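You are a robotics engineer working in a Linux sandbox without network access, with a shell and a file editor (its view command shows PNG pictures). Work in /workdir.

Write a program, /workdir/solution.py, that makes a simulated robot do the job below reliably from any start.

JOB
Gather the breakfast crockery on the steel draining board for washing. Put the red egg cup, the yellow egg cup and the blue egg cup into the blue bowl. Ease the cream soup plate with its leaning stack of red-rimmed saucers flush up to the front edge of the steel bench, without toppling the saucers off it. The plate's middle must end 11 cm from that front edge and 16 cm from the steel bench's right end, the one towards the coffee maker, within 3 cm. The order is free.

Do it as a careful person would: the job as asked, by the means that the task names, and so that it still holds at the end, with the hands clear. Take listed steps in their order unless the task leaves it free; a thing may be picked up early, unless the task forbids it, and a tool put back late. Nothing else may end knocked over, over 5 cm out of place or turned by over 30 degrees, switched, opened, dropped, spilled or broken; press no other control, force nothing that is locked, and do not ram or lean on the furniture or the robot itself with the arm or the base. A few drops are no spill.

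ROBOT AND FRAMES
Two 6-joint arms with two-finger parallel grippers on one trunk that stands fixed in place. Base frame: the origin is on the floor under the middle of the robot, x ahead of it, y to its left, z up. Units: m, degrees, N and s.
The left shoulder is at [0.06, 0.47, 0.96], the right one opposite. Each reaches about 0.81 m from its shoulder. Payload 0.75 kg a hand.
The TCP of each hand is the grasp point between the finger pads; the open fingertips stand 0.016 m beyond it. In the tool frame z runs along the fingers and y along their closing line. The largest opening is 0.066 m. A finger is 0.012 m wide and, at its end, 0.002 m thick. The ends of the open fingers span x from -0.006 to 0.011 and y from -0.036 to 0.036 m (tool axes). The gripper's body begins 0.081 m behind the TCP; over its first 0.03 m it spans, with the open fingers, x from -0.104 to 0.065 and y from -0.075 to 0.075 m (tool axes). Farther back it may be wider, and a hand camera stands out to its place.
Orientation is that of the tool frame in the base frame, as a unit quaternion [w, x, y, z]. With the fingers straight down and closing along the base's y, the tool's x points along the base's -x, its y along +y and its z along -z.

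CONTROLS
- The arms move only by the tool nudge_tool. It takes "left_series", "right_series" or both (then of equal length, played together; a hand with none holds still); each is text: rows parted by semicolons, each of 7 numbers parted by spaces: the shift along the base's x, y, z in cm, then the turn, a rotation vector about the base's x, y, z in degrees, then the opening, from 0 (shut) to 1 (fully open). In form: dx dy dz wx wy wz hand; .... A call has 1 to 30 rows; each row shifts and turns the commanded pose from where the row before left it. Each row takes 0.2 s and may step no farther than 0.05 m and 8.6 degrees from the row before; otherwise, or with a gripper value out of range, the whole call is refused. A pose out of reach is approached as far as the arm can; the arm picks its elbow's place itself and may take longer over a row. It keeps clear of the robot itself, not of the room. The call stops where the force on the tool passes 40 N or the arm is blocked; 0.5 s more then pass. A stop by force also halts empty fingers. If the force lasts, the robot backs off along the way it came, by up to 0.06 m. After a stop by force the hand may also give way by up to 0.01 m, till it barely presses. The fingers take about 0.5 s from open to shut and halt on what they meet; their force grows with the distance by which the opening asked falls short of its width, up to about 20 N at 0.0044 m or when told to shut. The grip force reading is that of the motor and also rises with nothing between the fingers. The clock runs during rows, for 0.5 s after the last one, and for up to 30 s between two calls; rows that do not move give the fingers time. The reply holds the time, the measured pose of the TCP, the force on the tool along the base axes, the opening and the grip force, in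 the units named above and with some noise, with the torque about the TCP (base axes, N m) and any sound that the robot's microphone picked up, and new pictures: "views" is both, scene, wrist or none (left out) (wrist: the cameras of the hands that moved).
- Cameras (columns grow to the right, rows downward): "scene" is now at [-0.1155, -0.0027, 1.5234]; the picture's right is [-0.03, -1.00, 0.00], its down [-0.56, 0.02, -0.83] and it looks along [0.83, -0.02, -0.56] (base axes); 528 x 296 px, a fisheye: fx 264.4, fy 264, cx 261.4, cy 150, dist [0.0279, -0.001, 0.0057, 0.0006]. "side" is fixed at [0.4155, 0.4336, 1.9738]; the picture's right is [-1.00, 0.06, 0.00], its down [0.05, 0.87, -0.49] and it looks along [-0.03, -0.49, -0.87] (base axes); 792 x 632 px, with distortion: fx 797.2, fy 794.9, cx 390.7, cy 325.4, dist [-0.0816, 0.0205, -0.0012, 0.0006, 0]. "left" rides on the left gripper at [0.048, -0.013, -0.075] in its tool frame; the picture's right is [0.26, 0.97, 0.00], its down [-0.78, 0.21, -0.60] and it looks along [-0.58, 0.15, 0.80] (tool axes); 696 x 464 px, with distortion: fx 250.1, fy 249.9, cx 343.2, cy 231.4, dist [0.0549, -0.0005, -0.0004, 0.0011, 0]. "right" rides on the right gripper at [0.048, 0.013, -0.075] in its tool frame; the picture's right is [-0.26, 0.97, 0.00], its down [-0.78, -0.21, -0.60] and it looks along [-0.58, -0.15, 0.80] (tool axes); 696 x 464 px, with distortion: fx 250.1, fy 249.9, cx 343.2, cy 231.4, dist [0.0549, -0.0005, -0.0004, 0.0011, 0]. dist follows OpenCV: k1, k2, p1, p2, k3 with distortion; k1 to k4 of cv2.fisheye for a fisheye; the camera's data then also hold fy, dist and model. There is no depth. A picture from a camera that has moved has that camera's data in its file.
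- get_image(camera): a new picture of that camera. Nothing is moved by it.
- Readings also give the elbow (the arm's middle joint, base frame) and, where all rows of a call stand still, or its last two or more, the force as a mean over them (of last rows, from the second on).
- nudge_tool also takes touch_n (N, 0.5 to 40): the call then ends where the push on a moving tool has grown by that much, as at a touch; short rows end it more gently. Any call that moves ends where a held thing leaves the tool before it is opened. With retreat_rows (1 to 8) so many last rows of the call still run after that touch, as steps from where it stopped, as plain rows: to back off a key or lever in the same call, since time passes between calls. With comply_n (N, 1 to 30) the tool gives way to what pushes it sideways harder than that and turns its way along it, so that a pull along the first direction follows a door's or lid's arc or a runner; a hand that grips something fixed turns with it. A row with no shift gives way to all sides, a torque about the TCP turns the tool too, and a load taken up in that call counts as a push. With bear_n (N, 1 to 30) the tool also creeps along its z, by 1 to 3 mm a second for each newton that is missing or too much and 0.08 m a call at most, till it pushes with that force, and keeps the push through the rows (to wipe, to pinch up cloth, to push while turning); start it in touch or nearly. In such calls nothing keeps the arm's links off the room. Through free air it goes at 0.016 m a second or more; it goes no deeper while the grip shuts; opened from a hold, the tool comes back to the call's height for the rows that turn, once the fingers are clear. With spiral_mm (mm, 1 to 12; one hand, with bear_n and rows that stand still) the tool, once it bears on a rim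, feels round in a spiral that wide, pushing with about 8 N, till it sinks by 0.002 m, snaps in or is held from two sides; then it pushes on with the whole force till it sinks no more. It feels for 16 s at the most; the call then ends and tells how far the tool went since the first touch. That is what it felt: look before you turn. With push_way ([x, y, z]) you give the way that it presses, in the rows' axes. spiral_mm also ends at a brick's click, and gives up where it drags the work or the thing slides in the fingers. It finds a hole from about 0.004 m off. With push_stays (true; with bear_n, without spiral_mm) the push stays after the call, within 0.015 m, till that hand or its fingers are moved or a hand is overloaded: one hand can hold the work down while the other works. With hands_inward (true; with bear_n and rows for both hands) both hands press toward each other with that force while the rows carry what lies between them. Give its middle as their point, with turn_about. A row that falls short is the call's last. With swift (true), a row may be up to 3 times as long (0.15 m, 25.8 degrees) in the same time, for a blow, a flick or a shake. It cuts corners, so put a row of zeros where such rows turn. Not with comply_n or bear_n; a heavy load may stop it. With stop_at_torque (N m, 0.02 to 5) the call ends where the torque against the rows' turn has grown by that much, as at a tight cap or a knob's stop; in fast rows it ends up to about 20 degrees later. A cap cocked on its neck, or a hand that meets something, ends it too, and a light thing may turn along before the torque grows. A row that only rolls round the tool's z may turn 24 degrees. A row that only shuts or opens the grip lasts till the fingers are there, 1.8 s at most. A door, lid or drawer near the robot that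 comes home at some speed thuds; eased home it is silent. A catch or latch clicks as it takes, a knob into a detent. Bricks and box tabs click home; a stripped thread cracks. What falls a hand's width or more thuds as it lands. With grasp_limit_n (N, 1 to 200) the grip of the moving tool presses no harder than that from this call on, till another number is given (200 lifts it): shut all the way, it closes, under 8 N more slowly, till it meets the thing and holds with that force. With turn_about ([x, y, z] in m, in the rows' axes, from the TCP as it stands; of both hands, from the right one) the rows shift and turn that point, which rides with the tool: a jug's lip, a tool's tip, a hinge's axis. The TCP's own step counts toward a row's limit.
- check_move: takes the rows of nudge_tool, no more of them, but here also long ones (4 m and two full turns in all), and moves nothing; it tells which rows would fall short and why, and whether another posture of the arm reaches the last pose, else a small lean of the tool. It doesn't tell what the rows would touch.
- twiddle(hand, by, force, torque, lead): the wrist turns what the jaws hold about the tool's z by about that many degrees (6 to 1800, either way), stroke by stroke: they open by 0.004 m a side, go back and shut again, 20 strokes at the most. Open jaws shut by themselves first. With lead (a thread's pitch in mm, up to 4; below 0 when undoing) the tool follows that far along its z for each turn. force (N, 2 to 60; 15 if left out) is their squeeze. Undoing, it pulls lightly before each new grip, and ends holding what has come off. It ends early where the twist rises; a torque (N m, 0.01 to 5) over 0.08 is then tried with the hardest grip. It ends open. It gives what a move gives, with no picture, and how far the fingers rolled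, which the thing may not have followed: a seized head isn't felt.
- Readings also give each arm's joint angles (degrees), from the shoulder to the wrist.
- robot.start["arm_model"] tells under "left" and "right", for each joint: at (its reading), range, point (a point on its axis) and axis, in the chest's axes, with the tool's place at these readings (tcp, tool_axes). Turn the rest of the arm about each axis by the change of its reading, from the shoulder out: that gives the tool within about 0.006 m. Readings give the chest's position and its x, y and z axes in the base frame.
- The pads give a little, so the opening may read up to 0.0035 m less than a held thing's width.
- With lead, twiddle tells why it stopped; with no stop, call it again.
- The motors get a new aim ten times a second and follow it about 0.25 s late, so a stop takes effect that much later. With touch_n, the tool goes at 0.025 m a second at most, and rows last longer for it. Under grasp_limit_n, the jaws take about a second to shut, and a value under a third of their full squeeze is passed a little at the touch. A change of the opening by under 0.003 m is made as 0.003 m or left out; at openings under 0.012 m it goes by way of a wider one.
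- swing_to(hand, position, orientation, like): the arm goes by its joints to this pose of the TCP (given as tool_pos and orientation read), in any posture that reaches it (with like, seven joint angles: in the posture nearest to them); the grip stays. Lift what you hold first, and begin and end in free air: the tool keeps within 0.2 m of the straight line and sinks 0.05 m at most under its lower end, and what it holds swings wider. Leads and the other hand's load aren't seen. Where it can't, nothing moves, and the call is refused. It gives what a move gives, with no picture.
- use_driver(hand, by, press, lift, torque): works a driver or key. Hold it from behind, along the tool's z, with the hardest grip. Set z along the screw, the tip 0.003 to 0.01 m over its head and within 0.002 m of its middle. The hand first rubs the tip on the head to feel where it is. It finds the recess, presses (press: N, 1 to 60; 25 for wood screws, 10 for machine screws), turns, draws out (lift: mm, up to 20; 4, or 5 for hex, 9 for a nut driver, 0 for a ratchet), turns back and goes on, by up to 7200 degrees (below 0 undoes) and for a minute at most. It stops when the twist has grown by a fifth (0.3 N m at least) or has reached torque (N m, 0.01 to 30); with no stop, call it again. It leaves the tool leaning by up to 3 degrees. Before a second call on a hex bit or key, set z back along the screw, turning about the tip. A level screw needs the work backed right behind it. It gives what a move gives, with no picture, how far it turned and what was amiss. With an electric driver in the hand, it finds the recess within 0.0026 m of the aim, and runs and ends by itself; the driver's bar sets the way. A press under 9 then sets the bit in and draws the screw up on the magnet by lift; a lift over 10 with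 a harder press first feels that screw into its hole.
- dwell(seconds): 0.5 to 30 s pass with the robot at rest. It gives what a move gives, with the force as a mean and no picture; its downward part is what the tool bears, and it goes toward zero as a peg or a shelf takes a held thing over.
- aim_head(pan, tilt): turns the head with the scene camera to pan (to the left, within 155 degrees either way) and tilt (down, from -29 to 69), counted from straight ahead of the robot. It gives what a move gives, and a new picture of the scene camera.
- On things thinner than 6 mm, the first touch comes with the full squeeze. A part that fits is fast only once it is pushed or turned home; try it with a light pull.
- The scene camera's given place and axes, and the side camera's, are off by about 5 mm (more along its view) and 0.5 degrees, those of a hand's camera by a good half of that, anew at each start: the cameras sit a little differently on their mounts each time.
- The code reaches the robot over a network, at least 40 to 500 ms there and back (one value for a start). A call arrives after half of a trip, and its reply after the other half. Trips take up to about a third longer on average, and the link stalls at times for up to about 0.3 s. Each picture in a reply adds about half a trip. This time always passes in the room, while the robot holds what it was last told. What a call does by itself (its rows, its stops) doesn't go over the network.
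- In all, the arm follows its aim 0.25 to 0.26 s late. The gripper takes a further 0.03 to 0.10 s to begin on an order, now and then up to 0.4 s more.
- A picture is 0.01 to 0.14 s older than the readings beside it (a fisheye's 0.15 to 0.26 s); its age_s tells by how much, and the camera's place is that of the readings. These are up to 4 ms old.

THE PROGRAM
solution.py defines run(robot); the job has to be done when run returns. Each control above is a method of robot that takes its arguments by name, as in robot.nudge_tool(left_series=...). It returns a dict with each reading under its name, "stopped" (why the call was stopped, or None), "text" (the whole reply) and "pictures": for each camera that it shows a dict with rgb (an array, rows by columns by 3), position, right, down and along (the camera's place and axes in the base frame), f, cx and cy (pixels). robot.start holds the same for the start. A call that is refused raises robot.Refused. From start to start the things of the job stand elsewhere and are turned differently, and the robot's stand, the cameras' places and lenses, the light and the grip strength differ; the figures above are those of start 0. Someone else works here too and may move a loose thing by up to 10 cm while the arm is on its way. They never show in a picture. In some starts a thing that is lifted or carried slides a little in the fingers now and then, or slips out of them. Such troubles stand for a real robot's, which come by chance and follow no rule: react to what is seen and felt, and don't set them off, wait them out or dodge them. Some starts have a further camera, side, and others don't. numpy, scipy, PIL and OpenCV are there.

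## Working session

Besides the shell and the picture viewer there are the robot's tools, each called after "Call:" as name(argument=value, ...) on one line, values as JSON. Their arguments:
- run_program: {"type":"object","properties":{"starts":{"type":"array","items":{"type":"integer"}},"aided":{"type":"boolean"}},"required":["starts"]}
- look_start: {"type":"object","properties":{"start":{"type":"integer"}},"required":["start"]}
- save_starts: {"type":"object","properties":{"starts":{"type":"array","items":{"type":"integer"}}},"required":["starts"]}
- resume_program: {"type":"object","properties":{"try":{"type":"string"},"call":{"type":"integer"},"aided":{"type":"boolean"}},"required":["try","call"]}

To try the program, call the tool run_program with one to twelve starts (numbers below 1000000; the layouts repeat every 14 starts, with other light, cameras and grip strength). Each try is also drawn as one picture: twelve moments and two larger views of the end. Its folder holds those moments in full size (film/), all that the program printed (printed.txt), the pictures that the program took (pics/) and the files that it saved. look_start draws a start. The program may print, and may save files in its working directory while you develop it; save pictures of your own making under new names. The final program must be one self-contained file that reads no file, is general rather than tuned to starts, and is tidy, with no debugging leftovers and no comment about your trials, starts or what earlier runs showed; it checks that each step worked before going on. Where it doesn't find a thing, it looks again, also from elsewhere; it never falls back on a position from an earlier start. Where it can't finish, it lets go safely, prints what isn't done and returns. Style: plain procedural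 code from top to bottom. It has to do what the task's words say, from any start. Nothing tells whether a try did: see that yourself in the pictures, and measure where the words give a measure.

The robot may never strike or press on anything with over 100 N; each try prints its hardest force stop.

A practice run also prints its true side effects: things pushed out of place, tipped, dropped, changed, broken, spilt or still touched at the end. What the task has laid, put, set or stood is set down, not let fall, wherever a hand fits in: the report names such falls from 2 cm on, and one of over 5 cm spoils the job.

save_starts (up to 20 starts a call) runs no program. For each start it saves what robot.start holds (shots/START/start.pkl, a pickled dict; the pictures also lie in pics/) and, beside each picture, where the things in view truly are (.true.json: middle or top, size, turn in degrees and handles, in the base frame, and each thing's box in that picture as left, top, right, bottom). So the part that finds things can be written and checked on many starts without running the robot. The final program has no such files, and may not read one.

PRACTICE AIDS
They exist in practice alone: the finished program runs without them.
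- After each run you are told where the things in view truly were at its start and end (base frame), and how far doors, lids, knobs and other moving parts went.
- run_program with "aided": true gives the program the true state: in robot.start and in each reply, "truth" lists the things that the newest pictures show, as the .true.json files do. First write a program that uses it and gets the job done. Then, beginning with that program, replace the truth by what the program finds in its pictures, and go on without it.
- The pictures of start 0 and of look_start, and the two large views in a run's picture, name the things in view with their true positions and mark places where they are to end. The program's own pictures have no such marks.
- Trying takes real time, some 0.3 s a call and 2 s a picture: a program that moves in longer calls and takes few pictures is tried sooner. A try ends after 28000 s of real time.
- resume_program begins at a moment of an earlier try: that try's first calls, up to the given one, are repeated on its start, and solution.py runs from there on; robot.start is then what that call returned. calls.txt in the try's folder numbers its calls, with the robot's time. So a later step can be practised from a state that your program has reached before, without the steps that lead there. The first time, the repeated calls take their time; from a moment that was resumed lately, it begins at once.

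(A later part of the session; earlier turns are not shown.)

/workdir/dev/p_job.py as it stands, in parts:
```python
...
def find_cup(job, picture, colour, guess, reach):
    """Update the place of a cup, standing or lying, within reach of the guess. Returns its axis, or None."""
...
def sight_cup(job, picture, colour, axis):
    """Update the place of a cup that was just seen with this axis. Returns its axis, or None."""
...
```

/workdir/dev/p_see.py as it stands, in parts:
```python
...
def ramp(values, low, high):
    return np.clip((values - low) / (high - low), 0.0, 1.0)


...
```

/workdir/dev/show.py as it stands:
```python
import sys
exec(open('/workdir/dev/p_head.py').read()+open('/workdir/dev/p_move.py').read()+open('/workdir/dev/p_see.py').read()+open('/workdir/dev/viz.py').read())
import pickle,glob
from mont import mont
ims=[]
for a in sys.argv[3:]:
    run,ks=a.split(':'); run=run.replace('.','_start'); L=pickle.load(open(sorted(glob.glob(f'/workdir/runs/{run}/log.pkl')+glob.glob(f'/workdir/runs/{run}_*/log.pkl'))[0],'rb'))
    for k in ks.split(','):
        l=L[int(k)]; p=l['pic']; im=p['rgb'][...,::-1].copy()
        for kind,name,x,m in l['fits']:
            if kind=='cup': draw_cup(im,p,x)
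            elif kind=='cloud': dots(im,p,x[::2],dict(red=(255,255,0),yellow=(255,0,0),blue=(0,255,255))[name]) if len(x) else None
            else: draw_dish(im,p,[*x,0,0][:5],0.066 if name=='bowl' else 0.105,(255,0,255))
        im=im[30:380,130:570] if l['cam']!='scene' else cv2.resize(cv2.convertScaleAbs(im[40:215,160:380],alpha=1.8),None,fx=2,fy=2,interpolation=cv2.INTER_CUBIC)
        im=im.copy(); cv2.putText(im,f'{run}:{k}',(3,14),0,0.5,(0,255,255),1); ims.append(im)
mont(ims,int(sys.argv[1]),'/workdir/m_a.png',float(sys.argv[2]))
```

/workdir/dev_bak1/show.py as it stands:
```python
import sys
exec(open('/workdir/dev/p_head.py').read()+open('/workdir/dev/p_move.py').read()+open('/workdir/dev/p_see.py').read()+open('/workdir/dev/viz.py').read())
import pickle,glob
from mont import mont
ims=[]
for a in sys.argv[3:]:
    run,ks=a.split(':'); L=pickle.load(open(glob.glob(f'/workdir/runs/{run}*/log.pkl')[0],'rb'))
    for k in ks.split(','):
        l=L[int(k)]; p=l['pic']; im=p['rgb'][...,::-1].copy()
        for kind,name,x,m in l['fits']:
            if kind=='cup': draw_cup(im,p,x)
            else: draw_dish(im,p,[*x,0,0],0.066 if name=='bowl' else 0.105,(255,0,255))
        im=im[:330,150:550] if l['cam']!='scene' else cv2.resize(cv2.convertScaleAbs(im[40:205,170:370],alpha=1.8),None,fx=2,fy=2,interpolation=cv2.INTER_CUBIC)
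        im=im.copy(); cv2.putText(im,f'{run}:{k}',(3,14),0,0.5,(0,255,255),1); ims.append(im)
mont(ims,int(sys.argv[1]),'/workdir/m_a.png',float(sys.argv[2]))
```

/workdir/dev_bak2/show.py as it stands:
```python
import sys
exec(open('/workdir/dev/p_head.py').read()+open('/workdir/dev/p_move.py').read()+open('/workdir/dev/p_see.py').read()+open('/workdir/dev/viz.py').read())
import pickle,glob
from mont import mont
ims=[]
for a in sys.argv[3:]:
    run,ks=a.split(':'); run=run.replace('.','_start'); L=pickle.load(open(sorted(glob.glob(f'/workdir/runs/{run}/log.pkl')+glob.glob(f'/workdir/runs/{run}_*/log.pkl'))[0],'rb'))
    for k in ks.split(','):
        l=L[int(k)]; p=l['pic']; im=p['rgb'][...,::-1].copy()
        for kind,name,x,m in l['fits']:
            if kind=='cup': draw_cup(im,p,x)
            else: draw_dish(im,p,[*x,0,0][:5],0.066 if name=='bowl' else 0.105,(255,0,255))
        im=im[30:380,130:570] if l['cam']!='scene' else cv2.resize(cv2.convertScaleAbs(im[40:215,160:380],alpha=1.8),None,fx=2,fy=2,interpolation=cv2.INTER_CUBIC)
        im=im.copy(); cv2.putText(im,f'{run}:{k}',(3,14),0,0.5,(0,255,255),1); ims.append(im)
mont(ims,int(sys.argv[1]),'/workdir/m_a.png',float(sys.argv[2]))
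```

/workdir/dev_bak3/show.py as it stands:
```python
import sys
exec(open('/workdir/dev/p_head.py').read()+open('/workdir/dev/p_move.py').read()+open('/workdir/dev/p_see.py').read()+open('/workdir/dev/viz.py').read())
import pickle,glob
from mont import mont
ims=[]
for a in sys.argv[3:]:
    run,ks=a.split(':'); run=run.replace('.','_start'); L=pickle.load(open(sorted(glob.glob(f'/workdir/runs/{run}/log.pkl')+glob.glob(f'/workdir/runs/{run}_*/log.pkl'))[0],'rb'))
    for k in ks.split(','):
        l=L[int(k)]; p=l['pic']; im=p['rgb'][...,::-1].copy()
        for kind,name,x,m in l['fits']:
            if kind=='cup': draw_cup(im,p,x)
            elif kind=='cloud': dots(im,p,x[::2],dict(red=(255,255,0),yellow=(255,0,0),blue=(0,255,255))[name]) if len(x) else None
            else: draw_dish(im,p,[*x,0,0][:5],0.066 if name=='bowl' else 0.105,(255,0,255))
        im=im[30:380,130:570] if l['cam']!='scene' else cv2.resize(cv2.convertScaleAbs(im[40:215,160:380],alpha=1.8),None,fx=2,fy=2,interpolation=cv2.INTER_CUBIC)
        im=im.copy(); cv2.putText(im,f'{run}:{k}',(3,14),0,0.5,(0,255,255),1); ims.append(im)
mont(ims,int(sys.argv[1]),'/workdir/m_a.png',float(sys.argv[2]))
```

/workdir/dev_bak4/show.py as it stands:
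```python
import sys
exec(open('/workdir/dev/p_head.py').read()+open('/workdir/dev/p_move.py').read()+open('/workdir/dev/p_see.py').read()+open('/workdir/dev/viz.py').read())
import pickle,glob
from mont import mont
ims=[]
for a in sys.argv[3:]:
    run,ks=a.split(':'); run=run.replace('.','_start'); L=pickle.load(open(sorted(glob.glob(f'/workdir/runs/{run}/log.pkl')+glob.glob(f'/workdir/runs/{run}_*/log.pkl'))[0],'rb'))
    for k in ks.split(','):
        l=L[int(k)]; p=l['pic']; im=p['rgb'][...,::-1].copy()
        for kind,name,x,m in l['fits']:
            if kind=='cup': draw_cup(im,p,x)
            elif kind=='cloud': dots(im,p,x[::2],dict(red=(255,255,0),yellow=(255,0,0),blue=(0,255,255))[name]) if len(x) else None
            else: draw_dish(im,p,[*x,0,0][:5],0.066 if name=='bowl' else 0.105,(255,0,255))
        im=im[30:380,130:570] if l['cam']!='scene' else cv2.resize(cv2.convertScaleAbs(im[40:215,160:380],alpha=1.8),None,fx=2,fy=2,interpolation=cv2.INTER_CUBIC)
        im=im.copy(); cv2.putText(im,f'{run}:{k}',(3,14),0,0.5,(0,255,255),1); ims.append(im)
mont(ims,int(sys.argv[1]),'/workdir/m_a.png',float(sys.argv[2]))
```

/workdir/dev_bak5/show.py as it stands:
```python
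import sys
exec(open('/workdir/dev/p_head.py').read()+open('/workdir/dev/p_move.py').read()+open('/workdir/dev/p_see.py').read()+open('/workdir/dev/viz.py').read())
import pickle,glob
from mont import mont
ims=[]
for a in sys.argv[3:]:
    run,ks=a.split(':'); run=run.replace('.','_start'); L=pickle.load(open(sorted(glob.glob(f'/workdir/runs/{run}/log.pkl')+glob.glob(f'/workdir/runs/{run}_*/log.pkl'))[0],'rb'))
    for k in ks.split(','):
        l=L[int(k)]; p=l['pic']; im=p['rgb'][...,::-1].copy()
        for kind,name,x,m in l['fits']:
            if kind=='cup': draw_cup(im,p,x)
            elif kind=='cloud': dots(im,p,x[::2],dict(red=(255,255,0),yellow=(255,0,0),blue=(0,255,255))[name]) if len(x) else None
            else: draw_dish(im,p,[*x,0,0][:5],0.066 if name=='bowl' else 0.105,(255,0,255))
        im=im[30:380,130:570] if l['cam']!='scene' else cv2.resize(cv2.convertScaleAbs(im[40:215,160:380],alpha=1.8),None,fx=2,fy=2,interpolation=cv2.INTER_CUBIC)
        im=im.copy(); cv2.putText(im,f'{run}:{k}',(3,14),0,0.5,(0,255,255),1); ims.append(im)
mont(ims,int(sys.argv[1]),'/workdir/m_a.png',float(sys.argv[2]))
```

Call:
run_program(starts=[31,32,34,36,38,39], aided=true)

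```text
start 31: the program ran to its end; ended at 305 s after 182 calls; force stops 0; side effects: none; picture: runs/031_start31/film.png
truly, at the start (base frame, m): egg cup middle [0.296, -0.1, 0.92], turned -81.0 degrees; bowl middle [0.555, 0.105, 0.932], turned 179.0 degrees; egg cup middle [0.347, 0.138, 0.92], turned -159.0 degrees; egg cup middle [0.283, 0.033, 0.92], turned 67.0 degrees; soup plate middle [0.5, -0.1, 0.92], turned -90.0 degrees; steel draining board top [0.45, -0.03, 0.9], turned -90.0 degrees; coffee maker switch middle [0.424, -0.336, 1.01], turned to -0.0 degrees (shut 0.0, open 24.0); saucer middle [0.505, -0.111, 0.925], turned -90.0 degrees; saucer middle [0.5, -0.106, 0.916], turned -90.0 degrees; small jar middle [0.33, -0.328, 0.851], turned -90.0 degrees; coffee maker middle [0.404, -0.455, 1.076], turned -136.0 degrees; pull-out bread board middle [0.491, -0.046, 0.836], slid to 0.0 (shut 0.0, open 0.32); coffee maker water arm with the filter lid middle [0.365, -0.5, 1.228], turned to 0.0 degrees (shut 0.0, open 75.0); filter holder middle [0.344, -0.521, 1.15], turned -116.0 degrees; coffee maker tank lid middle [0.526, -0.438, 1.274], turned to 100.0 degrees (shut 0.0, open 105.0); coffee jug middle [0.346, -0.528, 1.024], turned -104.0 degrees
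truly, at the end (base frame, m): egg cup middle [0.522, 0.106, 0.942], turned -43.0 degrees; bowl middle [0.549, 0.106, 0.932], turned 177.0 degrees; egg cup middle [0.559, 0.088, 0.93], turned -168.0 degrees; egg cup middle [0.567, 0.127, 0.941], turned 57.0 degrees; soup plate middle [0.345, -0.096, 0.92], turned -93.0 degrees; steel draining board top [0.45, -0.03, 0.9], turned -90.0 degrees; filter holder middle [0.344, -0.521, 1.15], turned -116.0 degrees; coffee maker water arm with the filter lid middle [0.365, -0.5, 1.228], turned to 0.0 degrees (shut 0.0, open 75.0); coffee maker switch middle [0.424, -0.336, 1.01], turned to -0.0 degrees (shut 0.0, open 24.0); coffee jug middle [0.346, -0.528, 1.024], turned -104.0 degrees; coffee maker middle [0.404, -0.455, 1.076], turned -136.0 degrees; small jar middle [0.33, -0.328, 0.851], turned -90.0 degrees; saucer middle [0.355, -0.102, 0.925], turned -87.0 degrees; saucer middle [0.35, -0.098, 0.916], turned -88.0 degrees; coffee maker tank lid middle [0.526, -0.438, 1.274], turned to 100.0 degrees (shut 0.0, open 105.0); dishwasher power button middle [0.246, -0.333, 0.757], slid to -0.0 (shut 0.0, open 0.004)
truly, parts that move: coffee maker switch turns from 0 (shut) to 24 (open) degrees: -0 at the start, -0 to -0 on the way, -0 at the end; pull-out bread board slides from 0 (shut) to 320 (open) mm: 0 at the start, 0 to 0 on the way, 0 at the end; coffee maker water arm with the filter lid turns from 0 (shut) to 75 (open) degrees: 0 at the start, 0 to 0 on the way, 0 at the end; coffee maker tank lid turns from 0 (shut) to 105 (open) degrees: 100 at the start, 100 to 100 on the way, 100 at the end; dishwasher power button slides from 0 (shut) to 4 (open) mm: -0 at the start, -0 to -0 on the way, -0 at the end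; dishwasher start button slides from 0 (shut) to 4 (open) mm: -0 at the start, -0 to -0 on the way, -0 at the end; kettle switch turns from 0 (shut) to 14 (open) degrees: 0 at the start, 0 to 0 on the way, 0 at the end; top sink bench drawer slides from 0 (shut) to 380 (open) mm: 0 at the start, 0 to 0 on the way, 0 at the end
Setback: the red egg cup slipped out of the fingers
Setback: the yellow egg cup slipped out of the fingers
Setback: the blue egg cup slipped out of the fingers
Done.

start 32: the program ran to its end; ended at 316 s after 185 calls; force stops 0; side effects: egg cup was dropped, not set down; egg cup was let fall 8 cm into its place; picture: runs/031_start32/film.png
truly, at the start (base frame, m): egg cup middle [0.426, -0.251, 0.92], turned 109.0 degrees; bowl middle [0.645, 0.075, 0.932], turned 11.0 degrees; egg cup middle [0.52, 0.086, 0.92], turned -15.0 degrees; egg cup middle [0.38, -0.041, 0.92], turned -153.0 degrees; soup plate middle [0.6, -0.15, 0.92], turned -90.0 degrees; steel draining board top [0.55, -0.08, 0.9], turned -90.0 degrees; coffee maker switch middle [0.524, -0.386, 1.01], turned to -0.0 degrees (shut 0.0, open 24.0); saucer middle [0.605, -0.161, 0.925], turned -90.0 degrees; saucer middle [0.6, -0.156, 0.916], turned -90.0 degrees; small jar middle [0.43, -0.378, 0.851], turned -90.0 degrees
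truly, at the end (base frame, m): egg cup middle [0.609, 0.088, 0.952], turned 131.0 degrees; bowl middle [0.643, 0.083, 0.932], turned 1.0 degrees; egg cup middle [0.644, 0.067, 0.928], turned 82.0 degrees; egg cup middle [0.651, 0.107, 0.939], turned -173.0 degrees; soup plate middle [0.456, -0.144, 0.92], turned -90.0 degrees; steel draining board top [0.55, -0.08, 0.9], turned -90.0 degrees; filter holder middle [0.444, -0.571, 1.15], turned -116.0 degrees; coffee maker water arm with the filter lid middle [0.465, -0.55, 1.228], turned to 0.0 degrees (shut 0.0, open 75.0); coffee maker switch middle [0.524, -0.386, 1.01], turned to -0.0 degrees (shut 0.0, open 24.0); coffee jug middle [0.446, -0.578, 1.024], turned -104.0 degrees; small jar middle [0.43, -0.378, 0.851], turned -90.0 degrees; saucer middle [0.462, -0.154, 0.925], turned -91.0 degrees; saucer middle [0.458, -0.15, 0.916], turned -91.0 degrees; coffee maker middle [0.504, -0.505, 1.076], turned -136.0 degrees; dishwasher power button middle [0.346, -0.383, 0.757], slid to -0.0 (shut 0.0, open 0.004)
truly, parts that move: coffee maker switch turns from 0 (shut) to 24 (open) degrees: -0 at the start, -0 to -0 on the way, -0 at the end; coffee maker water arm with the filter lid turns from 0 (shut) to 75 (open) degrees: 0 at the start, 0 to 0 on the way, 0 at the end; dishwasher power button slides from 0 (shut) to 4 (open) mm: -0 at the start, -0 to -0 on the way, -0 at the end; dishwasher start button slides from 0 (shut) to 4 (open) mm: -0 at the start, -0 to -0 on the way, -0 at the end; pull-out bread board slides from 0 (shut) to 320 (open) mm: 0 at the start, 0 to 0 on the way, 0 at the end; top sink bench drawer slides from 0 (shut) to 380 (open) mm: 0 at the start, 0 to 0 on the way, 0 at the end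; second sink bench drawer slides from 0 (shut) to 380 (open) mm: 0 at the start, 0 to 0 on the way, 0 at the end; dishwasher water valve turns from 0 (shut) to 90 (open) degrees: 0 at the start, 0 to 0 on the way, 0 at the end
Setback: the yellow egg cup slipped out of the fingers
Setback: the red egg cup slipped out of the fingers
Setback: the blue egg cup slipped out of the fingers
Done.

start 34: the program ran to its end; ended at 327 s after 197 calls; force stops 0; side effects: none; picture: runs/031_start34/film.png
truly, at the start (base frame, m): egg cup middle [0.414, -0.16, 0.92], turned -127.0 degrees; bowl middle [0.588, 0.014, 0.932], turned 141.0 degrees; egg cup middle [0.43, 0.026, 0.92], turned -71.0 degrees; egg cup middle [0.406, -0.072, 0.92], turned 74.0 degrees; soup plate middle [0.6, -0.2, 0.92], turned -90.0 degrees; steel draining board top [0.55, -0.13, 0.9], turned -90.0 degrees; coffee maker switch middle [0.524, -0.436, 1.01], turned to -0.0 degrees (shut 0.0, open 24.0); saucer middle [0.605, -0.211, 0.925], turned -90.0 degrees; saucer middle [0.6, -0.206, 0.916], turned -90.0 degrees; small jar middle [0.43, -0.428, 0.851], turned -90.0 degrees; coffee maker middle [0.504, -0.555, 1.076], turned -136.0 degrees; pull-out bread board middle [0.591, -0.146, 0.836], slid to 0.0 (shut 0.0, open 0.32); filter holder middle [0.444, -0.621, 1.15], turned -116.0 degrees; coffee maker water arm with the filter lid middle [0.465, -0.6, 1.228], turned to 0.0 degrees (shut 0.0, open 75.0)
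truly, at the end (base frame, m): egg cup middle [0.533, 0.019, 0.957], turned -66.0 degrees; bowl middle [0.571, 0.015, 0.932], turned 141.0 degrees; egg cup middle [0.576, -0.007, 0.93], turned -71.0 degrees; egg cup middle [0.574, 0.036, 0.936], turned 90.0 degrees; soup plate middle [0.446, -0.193, 0.92], turned -90.0 degrees; steel draining board top [0.55, -0.13, 0.9], turned -90.0 degrees; saucer middle [0.452, -0.205, 0.925], turned -92.0 degrees; saucer middle [0.448, -0.2, 0.916], turned -92.0 degrees; coffee maker switch middle [0.524, -0.436, 1.01], turned to -0.0 degrees (shut 0.0, open 24.0); filter holder middle [0.444, -0.621, 1.15], turned -116.0 degrees; coffee maker water arm with the filter lid middle [0.465, -0.6, 1.228], turned to 0.0 degrees (shut 0.0, open 75.0); small jar middle [0.43, -0.428, 0.851], turned -90.0 degrees; coffee jug middle [0.446, -0.628, 1.024], turned -104.0 degrees; coffee maker middle [0.504, -0.555, 1.076], turned -136.0 degrees; dishwasher power button middle [0.346, -0.433, 0.757], slid to -0.0 (shut 0.0, open 0.004)
truly, parts that move: coffee maker switch turns from 0 (shut) to 24 (open) degrees: -0 at the start, -0 to -0 on the way, -0 at the end; pull-out bread board slides from 0 (shut) to 320 (open) mm: 0 at the start, 0 to 0 on the way, 0 at the end; coffee maker water arm with the filter lid turns from 0 (shut) to 75 (open) degrees: 0 at the start, 0 to 0 on the way, 0 at the end; dishwasher power button slides from 0 (shut) to 4 (open) mm: -0 at the start, -0 to -0 on the way, -0 at the end; top sink bench drawer slides from 0 (shut) to 380 (open) mm: 0 at the start, 0 to 0 on the way, 0 at the end; second sink bench drawer slides from 0 (shut) to 380 (open) mm: 0 at the start, 0 to 0 on the way, 0 at the end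; tap spout turns from -50 (shut) to 50 (open) degrees: 18 at the start, 18 to 18 on the way, 18 at the end; tap lever turns from 0 (shut) to 25 (open) degrees: -0 at the start, -0 to -0 on the way, -0 at the end
Setback: the red egg cup slipped out of the fingers
Setback: the yellow egg cup slipped out of the fingers
Setback: the blue egg cup slipped out of the fingers
Done.

start 36: the program ran to its end; ended at 264 s after 154 calls; force stops 0; side effects: egg cup was dropped, not set down; egg cup was dropped, not set down; egg cup was let fall 8 cm into its place; egg cup was let fall 8 cm into its place; picture: runs/031_start36/film.png
truly, at the start (base frame, m): egg cup middle [0.325, -0.041, 0.92], turned 28.0 degrees; bowl middle [0.425, 0.097, 0.932], turned -94.0 degrees; egg cup middle [0.277, 0.134, 0.92], turned 80.0 degrees; egg cup middle [0.278, 0.061, 0.92], turned 44.0 degrees; soup plate middle [0.5, -0.1, 0.92], turned -90.0 degrees; steel draining board top [0.45, -0.03, 0.9], turned -90.0 degrees; coffee maker switch middle [0.424, -0.336, 1.01], turned to -0.0 degrees (shut 0.0, open 24.0); saucer middle [0.505, -0.111, 0.925], turned -90.0 degrees; saucer middle [0.5, -0.106, 0.916], turned -90.0 degrees; pull-out bread board middle [0.491, -0.046, 0.836], slid to 0.0 (shut 0.0, open 0.32); small jar middle [0.33, -0.328, 0.851], turned -90.0 degrees; coffee maker middle [0.404, -0.455, 1.076], turned -136.0 degrees; coffee maker water arm with the filter lid middle [0.365, -0.5, 1.228], turned to 0.0 degrees (shut 0.0, open 75.0); filter holder middle [0.344, -0.521, 1.15], turned -116.0 degrees; coffee maker tank lid middle [0.526, -0.438, 1.274], turned to 100.0 degrees (shut 0.0, open 105.0); sink squeegee middle [0.695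, -0.001, 1.001], turned -90.0 degrees
truly, at the end (base frame, m): egg cup middle [0.417, 0.11, 0.929], turned -88.0 degrees; bowl middle [0.424, 0.093, 0.932], turned -92.0 degrees; egg cup middle [0.387, 0.084, 0.957], turned 105.0 degrees; egg cup middle [0.435, 0.072, 0.931], turned 120.0 degrees; soup plate middle [0.345, -0.088, 0.92], turned -91.0 degrees; steel draining board top [0.45, -0.03, 0.9], turned -90.0 degrees; filter holder middle [0.344, -0.521, 1.15], turned -116.0 degrees; coffee maker water arm with the filter lid middle [0.365, -0.5, 1.228], turned to 0.0 degrees (shut 0.0, open 75.0); coffee maker switch middle [0.424, -0.336, 1.01], turned to -0.0 degrees (shut 0.0, open 24.0); coffee jug middle [0.346, -0.528, 1.024], turned -104.0 degrees; coffee maker middle [0.404, -0.455, 1.076], turned -136.0 degrees; saucer middle [0.351, -0.097, 0.925], turned -89.0 degrees; saucer middle [0.347, -0.093, 0.916], turned -90.0 degrees; coffee maker tank lid middle [0.526, -0.438, 1.274], turned to 100.0 degrees (shut 0.0, open 105.0); dishwasher power button middle [0.246, -0.333, 0.757], slid to -0.0 (shut 0.0, open 0.004); kettle switch middle [0.318, -0.432, 1.536], turned to 0.0 degrees (shut 0.0, open 14.0)
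truly, parts that move: coffee maker switch turns from 0 (shut) to 24 (open) degrees: -0 at the start, -0 to -0 on the way, -0 at the end; pull-out bread board slides from 0 (shut) to 320 (open) mm: 0 at the start, 0 to 0 on the way, 0 at the end; coffee maker water arm with the filter lid turns from 0 (shut) to 75 (open) degrees: 0 at the start, 0 to 0 on the way, 0 at the end; coffee maker tank lid turns from 0 (shut) to 105 (open) degrees: 100 at the start, 100 to 100 on the way, 100 at the end; dishwasher power button slides from 0 (shut) to 4 (open) mm: -0 at the start, -0 to -0 on the way, -0 at the end; dishwasher start button slides from 0 (shut) to 4 (open) mm: -0 at the start, -0 to -0 on the way, -0 at the end; kettle switch turns from 0 (shut) to 14 (open) degrees: 0 at the start, 0 to 0 on the way, 0 at the end; top sink bench drawer slides from 0 (shut) to 380 (open) mm: 0 at the start, 0 to 0 on the way, 0 at the end
Setback: the red egg cup slipped out of the fingers
Setback: the yellow egg cup slipped out of the fingers
Setback: the blue egg cup slipped out of the fingers
Done.

start 38: the program ran to its end; ended at 503 s after 296 calls; force stops 0; side effects: none; picture: runs/031_start38/film.png
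truly, at the start (base frame, m): egg cup middle [0.354, -0.152, 0.92], turned 106.0 degrees; bowl middle [0.621, 0.074, 0.932], turned 72.0 degrees; egg cup middle [0.487, 0.067, 0.92], turned -11.0 degrees; egg cup middle [0.368, -0.03, 0.92], turned -76.0 degrees; soup plate middle [0.55, -0.15, 0.92], turned -90.0 degrees; steel draining board top [0.5, -0.08, 0.9], turned -90.0 degrees; coffee maker switch middle [0.474, -0.386, 1.01], turned to -0.0 degrees (shut 0.0, open 24.0); saucer middle [0.555, -0.161, 0.925], turned -90.0 degrees; saucer middle [0.55, -0.156, 0.916], turned -90.0 degrees; small jar middle [0.38, -0.378, 0.851], turned -90.0 degrees; coffee maker middle [0.454, -0.505, 1.076], turned -136.0 degrees; coffee maker water arm with the filter lid middle [0.415, -0.55, 1.228], turned to 0.0 degrees (shut 0.0, open 75.0); filter holder middle [0.394, -0.571, 1.15], turned -116.0 degrees; pull-out bread board middle [0.541, -0.096, 0.836], slid to 0.0 (shut 0.0, open 0.32); coffee jug middle [0.396, -0.578, 1.024], turned -104.0 degrees; coffee maker tank lid middle [0.576, -0.488, 1.274], turned to 100.0 degrees (shut 0.0, open 105.0)
truly, at the end (base frame, m): egg cup middle [0.574, 0.058, 0.953], turned 93.0 degrees; bowl middle [0.605, 0.075, 0.932], turned 75.0 degrees; egg cup middle [0.618, 0.056, 0.93], turned -15.0 degrees; egg cup middle [0.6, 0.095, 0.933], turned -40.0 degrees; soup plate middle [0.396, -0.142, 0.92], turned -92.0 degrees; steel draining board top [0.5, -0.08, 0.9], turned -90.0 degrees; filter holder middle [0.394, -0.571, 1.15], turned -116.0 degrees; coffee maker water arm with the filter lid middle [0.415, -0.55, 1.228], turned to 0.0 degrees (shut 0.0, open 75.0); coffee maker switch middle [0.474, -0.386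, 1.01], turned to -0.0 degrees (shut 0.0, open 24.0); coffee jug middle [0.396, -0.578, 1.024], turned -104.0 degrees; small jar middle [0.38, -0.378, 0.851], turned -90.0 degrees; saucer middle [0.404, -0.143, 0.924], turned -82.0 degrees; saucer middle [0.401, -0.141, 0.916], turned -82.0 degrees; coffee maker middle [0.454, -0.505, 1.076], turned -136.0 degrees; dishwasher power button middle [0.296, -0.383, 0.757], slid to -0.0 (shut 0.0, open 0.004); dishwasher start button middle [0.296, -0.455, 0.757], slid to -0.0 (shut 0.0, open 0.004)
truly, parts that move: coffee maker switch turns from 0 (shut) to 24 (open) degrees: -0 at the start, -0 to -0 on the way, -0 at the end; coffee maker water arm with the filter lid turns from 0 (shut) to 75 (open) degrees: 0 at the start, 0 to 0 on the way, 0 at the end; pull-out bread board slides from 0 (shut) to 320 (open) mm: 0 at the start, 0 to 0 on the way, 0 at the end; coffee maker tank lid turns from 0 (shut) to 105 (open) degrees: 100 at the start, 100 to 100 on the way, 100 at the end; dishwasher power button slides from 0 (shut) to 4 (open) mm: -0 at the start, -0 to -0 on the way, -0 at the end; dishwasher start button slides from 0 (shut) to 4 (open) mm: -0 at the start, -0 to -0 on the way, -0 at the end; top sink bench drawer slides from 0 (shut) to 380 (open) mm: 0 at the start, 0 to 0 on the way, 0 at the end; second sink bench drawer slides from 0 (shut) to 380 (open) mm: 0 at the start, 0 to 0 on the way, 0 at the end
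Setback: the yellow egg cup slipped out of the fingers
Setback: the red egg cup slipped out of the fingers
Setback: the red egg cup slipped out of the fingers
Setback: the yellow egg cup slipped out of the fingers
Setback: the blue egg cup slipped out of the fingers
Setback: the blue egg cup slipped out of the fingers
Setback: the fingers do not come to lie around the blue egg cup
Setback: the blue egg cup slipped out of the fingers
Done.

start 39: the program ran to its end; ended at 425 s after 273 calls; force stops 0; side effects: none; picture: runs/031_start39/film.png
truly, at the start (base frame, m): egg cup middle [0.34, -0.259, 0.92], turned -143.0 degrees; bowl middle [0.504, 0.085, 0.932], turned -178.0 degrees; egg cup middle [0.322, 0.094, 0.92], turned 155.0 degrees; egg cup middle [0.389, -0.117, 0.92], turned -105.0 degrees; soup plate middle [0.55, -0.15, 0.92], turned -90.0 degrees; steel draining board top [0.5, -0.08, 0.9], turned -90.0 degrees; coffee maker switch middle [0.474, -0.386, 1.01], turned to -0.0 degrees (shut 0.0, open 24.0); saucer middle [0.555, -0.161, 0.925], turned -90.0 degrees; saucer middle [0.55, -0.156, 0.916], turned -90.0 degrees; small jar middle [0.38, -0.378, 0.851], turned -90.0 degrees; coffee maker middle [0.454, -0.505, 1.076], turned -136.0 degrees; pull-out bread board middle [0.541, -0.096, 0.836], slid to 0.0 (shut 0.0, open 0.32); coffee maker water arm with the filter lid middle [0.415, -0.55, 1.228], turned to 0.0 degrees (shut 0.0, open 75.0); filter holder middle [0.394, -0.571, 1.15], turned -116.0 degrees; coffee jug middle [0.396, -0.578, 1.024], turned -104.0 degrees; coffee maker tank lid middle [0.576, -0.488, 1.274], turned to 100.0 degrees (shut 0.0, open 105.0)
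truly, at the end (base frame, m): egg cup middle [0.464, 0.093, 0.944], turned -87.0 degrees; bowl middle [0.492, 0.098, 0.932], turned 163.0 degrees; egg cup middle [0.499, 0.118, 0.935], turned 106.0 degrees; egg cup middle [0.5, 0.074, 0.931], turned -120.0 degrees; soup plate middle [0.397, -0.142, 0.92], turned -94.0 degrees; steel draining board top [0.5, -0.08, 0.9], turned -90.0 degrees; filter holder middle [0.394, -0.571, 1.15], turned -116.0 degrees; coffee maker water arm with the filter lid middle [0.415, -0.55, 1.228], turned to 0.0 degrees (shut 0.0, open 75.0); coffee maker switch middle [0.474, -0.386, 1.01], turned to -0.0 degrees (shut 0.0, open 24.0); coffee jug middle [0.396, -0.578, 1.024], turned -104.0 degrees; small jar middle [0.38, -0.378, 0.851], turned -90.0 degrees; saucer middle [0.405, -0.145, 0.924], turned -85.0 degrees; saucer middle [0.402, -0.142, 0.916], turned -85.0 degrees; coffee maker middle [0.454, -0.505, 1.076], turned -136.0 degrees; dishwasher power button middle [0.296, -0.383, 0.757], slid to -0.0 (shut 0.0, open 0.004); dishwasher start button middle [0.296, -0.455, 0.757], slid to -0.0 (shut 0.0, open 0.004)
truly, parts that move: coffee maker switch turns from 0 (shut) to 24 (open) degrees: -0 at the start, -0 to -0 on the way, -0 at the end; pull-out bread board slides from 0 (shut) to 320 (open) mm: 0 at the start, 0 to 0 on the way, 0 at the end; coffee maker water arm with the filter lid turns from 0 (shut) to 75 (open) degrees: 0 at the start, 0 to 0 on the way, 0 at the end; coffee maker tank lid turns from 0 (shut) to 105 (open) degrees: 100 at the start, 100 to 100 on the way, 100 at the end; dishwasher power button slides from 0 (shut) to 4 (open) mm: -0 at the start, -0 to -0 on the way, -0 at the end; dishwasher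 start button slides from 0 (shut) to 4 (open) mm: -0 at the start, -0 to -0 on the way, -0 at the end; top sink bench drawer slides from 0 (shut) to 380 (open) mm: 0 at the start, 0 to 0 on the way, 0 at the end; second sink bench drawer slides from 0 (shut) to 380 (open) mm: 0 at the start, 0 to 0 on the way, 0 at the end
Setback: the red egg cup has changed its place
Setback: the red egg cup slipped out of the fingers
Setback: the red egg cup slipped out of the fingers
Setback: the fingers missed the red egg cup
Setback: the yellow egg cup slipped out of the fingers
Setback: the blue egg cup slipped out of the fingers
Done.
```

```bash
cd /workdir/runs; for s in 32 36; do echo == $s; grep -m1 -o 'bow\[[^]]*\]' 031_start$s/verbose.txt; grep DROP 031_start$s/verbose.txt; done; for s in 38 39; do echo == $s; python - $s <<'E'
import sys,re
L=open('/workdir/runs/031_start%s/verbose.txt'%sys.argv[1]).read().split('\n')
for i,l in enumerate(L):
    if l.startswith(('set_in','set_on')) or 'missed' in l:
        k=max(j for j in range(i) if L[j].startswith('  look')); c=[x for x in L[k:i] if 'cup ' in x]
        print(l.strip(),'| look',L[k].split()[1],re.sub(' +',' ',c[-1]) if c else '','| next:',re.sub(' +',' ',L[i+1])[:90])
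    elif 'DROP' in l or '!!' in l: print('    ',l.strip(),'| prev:',re.sub(' +',' ',L[i-1])[:80])
E
done
```

```text
== 32
bow[645  75 932]
  DROP yellow 6 12 [ 631  108 1030]
  DROP red 3 5 [ 631  106 1033]
  DROP blue 5 10 [ 412  -20 1005]
== 36
bow[425  97 932]
  DROP red 3 6 [ 418  120 1032]
  DROP yellow 5 7 [ 418  118 1038]
  DROP blue 6 7 [ 402  116 1044]
== 38
set_in_bowl left | look 3  cup yellow [368 -30 926] [-0. -0.] 0.78 err [0 0 6] | next:  !! the yellow egg cup slipped out of the fingers
     !! the yellow egg cup slipped out of the fingers | prev: set_in_bowl left
set_in_bowl left | look 7  cup red [487 68 926] [ 1. -0.] 0.81 err [0 1 6] | next:  !! the red egg cup slipped out of the fingers
     !! the red egg cup slipped out of the fingers | prev: set_in_bowl left
set_in_bowl left | look 11  cup red [498 64 925] [ 1. -0.] 0.83 err [0 2 5] | next:  DROP red 5 6 [ 499 59 1028]
     DROP red 5 6 [ 499   59 1028] | prev: set_in_bowl left
     !! the red egg cup slipped out of the fingers | prev:  DROP red 5 6 [ 499 59 1028]
set_in_bowl left | look 15  cup yellow [380 -38 927] [-0. -1.] 0.83 err [-1 1 7] | next:  DROP yellow 4 6 [ 382 -43 1025]
     DROP yellow 4 6 [ 382  -43 1025] | prev: set_in_bowl left
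     !! the yellow egg cup slipped out of the fingers | prev:  DROP yellow 4 6 [ 382 -43 1025]
set_in_bowl left | look 19  cup red [497 61 925] [ 0. -0.] 0.81 err [-1 2 5] | next:  l t136 to [ 498 57 1025] tilt36 err [ 2 0 -1] F9 w40.6 
set_in_bowl left | look 26  cup yellow [382 -37 927] [ 0. -0.] 0.75 err [0 3 7] | next:  l t188 to [ 382 -41 1025] tilt45 err [ 2 -1 -8] F10 w41.3 
set_on_bench right | look 33  cup blue [ 356 -154 919] [ 0. -1.] 0.55 err [ 2 -2 -1] | next:  r t240 to [ 357 -151 1025] tilt19 err [ 1 1 -9] F9 w41.0 
     DROP blue 2 6 [ 350  -22 1010] | prev:  r t240 to [ 357 -151 1025] tilt19 err [ 1 1 -9] F9 w41.0 
     !! the blue egg cup slipped out of the fingers | prev:  DROP blue 2 6 [ 350 -22 1010]
set_in_bowl left | look 37  cup blue [ 351 -110 928] [-0. -1.] 0.62 err [-1 2 8] | next:  !! the blue egg cup slipped out of the fingers
     !! the blue egg cup slipped out of the fingers | prev: set_in_bowl left
set_on_bench right | look 42  cup blue [ 335 -188 926] [-22. -66.] 0.58 err [-1 -3 5] | next:  r t289 to [ 334 -184 1025] tilt19 err [ 1 1 -9] F10 w40.6 
     !! the fingers do not come to lie around the blue egg cup | prev:  cup blue [361 -6 930] [-52. -65.] 0.57 err [ 5 -2 9]
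set_in_bowl left | look 62  cup blue [359 -3 924] [-67. -78.] 0.70 err [3 1 3] | next:  !! the blue egg cup slipped out of the fingers
     !! the blue egg cup slipped out of the fingers | prev: set_in_bowl left
set_in_bowl left | look 66  cup blue [324 -35 927] [-1. -1.] 0.57 err [0 2 7] | next:  l t418 to [ 325 -37 1025] tilt45 err [ 0 0 -3] F10 w41.8 
== 39
     !! the red egg cup has changed its place | prev:  cup red [324 21 920] [-0. -1.] 0.89 err [-4 -7 0]
set_in_bowl left | look 6  cup red [324 19 922] [ 0. -0.] 0.82 err [-4 -9 2] | next:  l t36 to [ 323 18 1025] tilt16 err [ 1 -1 0] F10 w42.0 
     DROP red 0 8 [ 476  108 1040] | prev:  l t36 to [ 323 18 1025] tilt16 err [ 1 -1 0] F10 w42.0 
     !! the red egg cup slipped out of the fingers | prev:  DROP red 0 8 [ 476 108 1040]
set_in_bowl left | look 10  cup red [323 18 922] [ 1. -0.] 0.83 err [-4 -9 2] | next:  !! the red egg cup slipped out of the fingers
     !! the red egg cup slipped out of the fingers | prev: set_in_bowl left
!! the fingers missed the red egg cup | look 16  cup red [291 87 941] [-17. 13.] 0.66 err [-16 5 20] | next:  l t92 to [ 292 90 1025] tilt15 err [ 0 -1 -1] F10 w66.0 
set_in_bowl left | look 20  cup yellow [ 380 -126 925] [-0. -0.] 0.67 err [-9 -9 5] | next:  l t114 to [ 377 -126 1025] tilt40 err [ 1 -3 -2] F37 w43.3 
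     DROP yellow 3 11 [ 477  106 1033] | prev:  l t114 to [ 377 -126 1025] tilt40 err [ 1 -3 -2] F37 w43.3 
     !! the yellow egg cup slipped out of the fingers | prev:  DROP yellow 3 11 [ 477 106 1033]
set_in_bowl left | look 24  cup yellow [394 -60 923] [ 0. -0.] 0.92 err [-6 -9 3] | next:  l t144 to [ 393 -60 1025] tilt25 err [ 1 -3 1] F36 w43.7 
set_in_bowl left | look 38  cup red [307 80 921] [-32. 41.] 0.59 err [0 2 0] | next:  l t226 to [ 303 83 1025] tilt25 err [ 2 -1 -2] F10 w41.1 
set_on_bench right | look 45  cup blue [ 341 -261 921] [ 0. -0.] 0.61 err [ 1 -2 1] | next:  DROP blue 3 6 [ 341 -258 1018]
     DROP blue 3 6 [ 341 -258 1018] | prev: set_on_bench right
     !! the blue egg cup slipped out of the fingers | prev:  DROP blue 3 6 [ 341 -258 1018]
set_on_bench right | look 49  cup blue [ 339 -258 921] [-0. -0.] 0.57 err [ 1 -2 1] | next:  r t307 to [ 338 -256 1025] tilt20 err [-2 -2 -6] F9 w43.1 
set_in_bowl left | look 54  cup blue [337 -2 923] [-0. -0.] 0.88 err [-6 -9 3] | next:  l t338 to [ 338 -4 1025] tilt25 err [ 2 -3 -11] F10 w41.1 
```

```bash
cd /workdir/dev; python - <<'E'
import re
L=open('/workdir/runs/031_start38/verbose.txt').read().split('\n')
a=[i for i,l in enumerate(L) if l.startswith('  look 45 ')][0]; b=[i for i,l in enumerate(L) if l.startswith('  look 58 ')][0]
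for l in L[a:b]:
    if l.startswith('  look'): l=' '.join(l.split()[:3])+' '+' '.join(x for x in re.findall(r'egg\[[^]]*\](?:/\d+)?',l) if int(x[4:].split()[0])<450)
    if 'to [ 220' in l or 'to [ 170' in l: continue
    print(re.sub(' +',' ',l)[:90])
E
python show.py 4 0.8 031.38:46,47,48,49,55,56,57 031.39:13,14,15,16,37
```

```text
look 45 left egg[356 -4 921]/86
 cup blue [362 -8 922] [ 13. -12.] 0.27 err [ 6 -4 1]
 cup blue [356 -5 923] [-51. -72.] 0.70 err [ 0 -1 2]
 l t316 to [ 408 69 1029] tilt45 err [ 1 -2 -9] F25 w65.6 
look 46 left egg[356 -4 921]/86
 cup blue [364 -2 934] [-4. 0.] 0.47 err [ 8 2 13]
 cup blue [361 -5 931] [-53. -65.] 0.57 err [ 5 -1 10]
 l t319 to [390 30 987] tilt45 err [ 3 0 -10] F24 w65.6 
look 47 left egg[356 -4 921]/86
 cup blue [359 -6 929] [-53. -66.] 0.56 err [ 3 -2 8]
 l t321 to [359 -6 945] tilt45 err [ 1 -1 -2] F12 w65.6 
 lowered t326 [359 -6 935] err [ 0 -2 0] 
look 48 left egg[356 -4 921]/86
 cup blue [357 -3 922] [-76. -96.] 0.61 err [1 1 1]
 l t329 to [ 359 -8 1025] tilt45 err [ 2 -2 -19] F9 w65.6 
 l t330 to [ 359 -8 1025] tilt45 err [ 1 -1 0] F16 w65.6 
 l t331 to [ 413 68 1028] tilt45 err [ 0 -1 3] F28 w65.6 
look 49 left egg[356 -4 921]/86
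 cup blue [365 0 937] [-5. -4.] 0.50 err [ 9 4 16]
 cup blue [361 -4 935] [68. 64.] 0.57 err [ 5 0 14]
 l t334 to [394 27 991] tilt45 err [-2 2 3] F8 w65.6 
look 50 left egg[356 -4 921]/86
 cup blue [367 4 944] [51. 46.] 0.71 err [11 8 23]
 l t337 to [367 4 960] tilt45 err [-1 3 -4] F29 w65.6 
 lowered t341 [367 4 950] err [-1 2 0] 
look 51 left egg[356 -4 921]/86
 cup blue [355 -7 918] [34. 34.] 0.71 err [-1 -3 -3]
 l t343 to [ 366 6 1025] tilt45 err [ 1 0 -1] F31 w65.6 
 l t344 to [ 419 56 1024] tilt45 err [ 0 -1 2] F31 w65.6 
look 52 left egg[356 -4 921]/86
 cup blue [362 -4 932] [ 7. -8.] 0.51 err [ 6 0 11]
 cup blue [361 -4 932] [-56. -68.] 0.62 err [ 5 0 11]
 l t346 to [ 419 65 1038] tilt45 err [ 2 -1 -13] F34 w65.6 
 l t347 to [ 419 65 1038] tilt45 err [ 0 1 -2] F26 w65.6 
look 53 left egg[356 -4 921]/86
 cup blue [366 -1 937] [-5. -7.] 0.52 err [10 3 16]
 cup blue [360 -6 930] [-51. -62.] 0.61 err [ 4 -2 9]
 l t350 to [389 29 986] tilt45 err [-1 2 -2] F24 w65.6 
look 54 left egg[356 -4 921]/86
 cup blue [360 -5 930] [-53. -65.] 0.58 err [ 4 -1 9]
 l t353 to [360 -5 946] tilt45 err [-4 3 3] F8 w65.6 
 lowered t356 [360 -5 936] err [-4 2 -1] 
look 55 left egg[356 -4 921]/86
 cup blue [356 -6 919] [-73. -97.] 0.52 err [ 0 -2 -2]
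 l t358 to [ 356 -4 1025] tilt45 err [ 1 -1 -6] F10 w65.6 
 l t360 to [ 410 66 1025] tilt45 err [-4 -1 1] F14 w65.6 
look 56 left egg[356 -4 921]/86
 cup blue [365 1 938] [-9. -3.] 0.49 err [ 9 5 17]
 cup blue [361 -6 930] [-52. -65.] 0.57 err [ 5 -2 9]
 !! the fingers do not come to lie around the blue egg cup
look 57 scene egg[356 -4 921]/86
 scene True [ 292 -294] {'plate': [553, -144], 'bowl': [622, 80], 'blue': [369, 9]} [0.02,
pick_cup left blue
 l t373 to [ 319 83 1036] tilt45 err [-2 3 -4] F14 w65.6 
```

View /workdir/m_a.png

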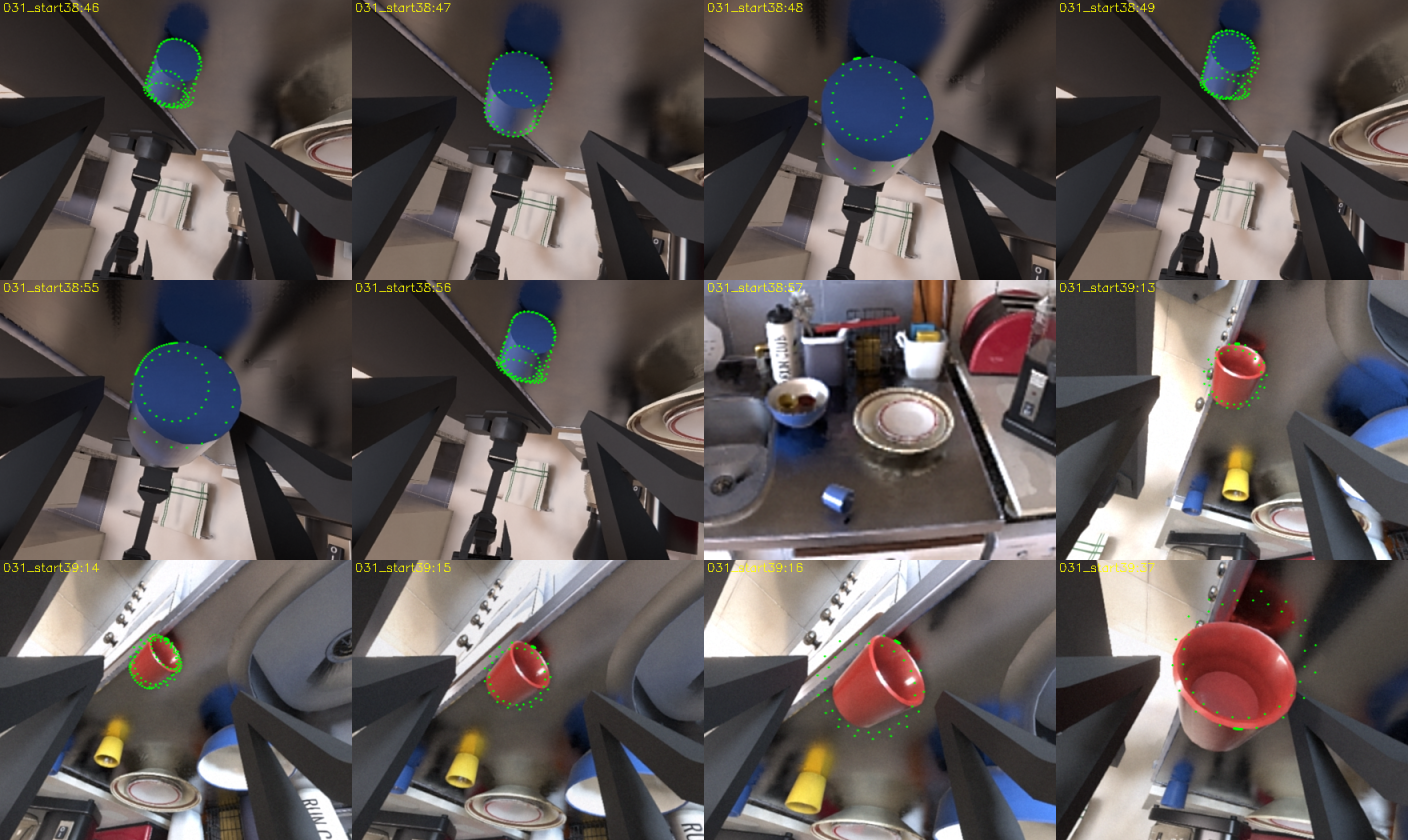

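```bash
cd /workdir/dev; cat > t45.py <<'E'
exec(''.join(open('/workdir/dev/'+f).read() for f in ('p_head.py','p_move.py','p_see.py','p_job.py')))
import pickle,glob,sys
from multiprocessing import Pool
cv2.setNumThreads(1)
_cs=cup_scorer; W=[0]
def cup_scorer(picture,colour):
    f=_cs(picture,colour)
    return lambda p,g: f(p,g)*(1-W[0]*ramp(np.abs(np.sin(2*np.hypot(p[:,3],p[:,4]))),0.35,0.8))
def work(f):
    out=[]; L=pickle.load(open(f,'rb'))
    for w in (0,0.4):
        W[0]=w; job=SimpleNamespace(cups={},rims={}); axis=None
        for k,l in enumerate(L):
            for t in l['truth']:
                if t['name']=='bowl': job.rims['bowl']=np.array(t['centre'])
                if t['name']=='soup plate': job.rims['plate']=np.array(t['centre'])
            fb=[x for x in l['fits'] if x[0]=='cup']; ts=[t for t in l['truth'] if t['name']=='egg cup']
            if l['cam']=='scene' or not fb or not ts or l['now'][l['cam']+'_grip_width']<0.06: axis=None; continue
            c=fb[0][1]; x=max(fb,key=lambda f:f[3])[2]
            t=min(ts,key=lambda t:np.linalg.norm(np.array(t['centre'])-x[:3])); tc=np.array(t['centre'])
            if np.linalg.norm(tc-x[:3])>0.06 or t.get('tilt',0)<5: axis=None; continue
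            high=l['now'][l['cam']+'_tool_pos'][2]>1.01
            axis=find_cup(job,l['pic'],c,tc,0.128) if axis is None or high else sight_cup(job,l['pic'],c,axis)
            out.append((f.split('/')[-2],k,w,c,t.get('tilt',0))+((999,999) if axis is None else (int(1000*np.linalg.norm(job.cups[c]-tc)),int(np.degrees(np.arccos(axis[2]))))))
    return out
if __name__=='__main__':
    fs=sorted(sum([glob.glob('/workdir/runs/%s_*/log.pkl'%r) for r in ('017','024','031','030','029')],[]))
    with Pool(2) as p: R=sum(p.map(work,fs,1),[])
    pickle.dump(R,open('t45.pkl','wb'))
    A={r[:2]:r for r in R if r[2]==0}; B={r[:2]:r for r in R if r[2]}
    te=lambda r:abs(abs(90-r[6])-abs(90-r[4]))
    for n,D in (('plain',A),('prior',B)): print(n,len(D),'pos>15',sum(r[5]>15 for r in D.values()),'pos>20',sum(r[5]>20 for r in D.values()),'tilt>20',sum(te(r)>20 for r in D.values()),'none',sum(r[5]==999 for r in D.values()))
    for k in A:
        if max(te(A[k]),te(B[k]))>20 or max(A[k][5],B[k][5])>20: print(k,A[k][3:],B[k][5:])
E
time python t45.py
```

```text
plain 59 pos>15 8 pos>20 2 tilt>20 8 none 0
prior 59 pos>15 6 pos>20 1 tilt>20 2 none 1
('030_start124', 7) ('blue', 86, 26, 111) (14, 82)
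('031_start38', 48) ('blue', 86, 4, 120) (6, 105)
('031_start38', 51) ('blue', 86, 8, 113) (999, 999)
('031_start38', 55) ('blue', 86, 7, 122) (12, 81)
('031_start38', 56) ('blue', 86, 19, 9) (19, 9)
('031_start39', 13) ('red', 86, 26, 17) (2, 81)
('031_start39', 32) ('red', 86, 10, 59) (7, 80)
('031_start39', 33) ('red', 86, 3, 43) (8, 83)
('031_start39', 37) ('red', 86, 10, 49) (8, 80)
('031_start39', 38) ('red', 86, 9, 33) (7, 83)
real	0m34.336s
user	1m1.635s
sys	0m4.219s
```

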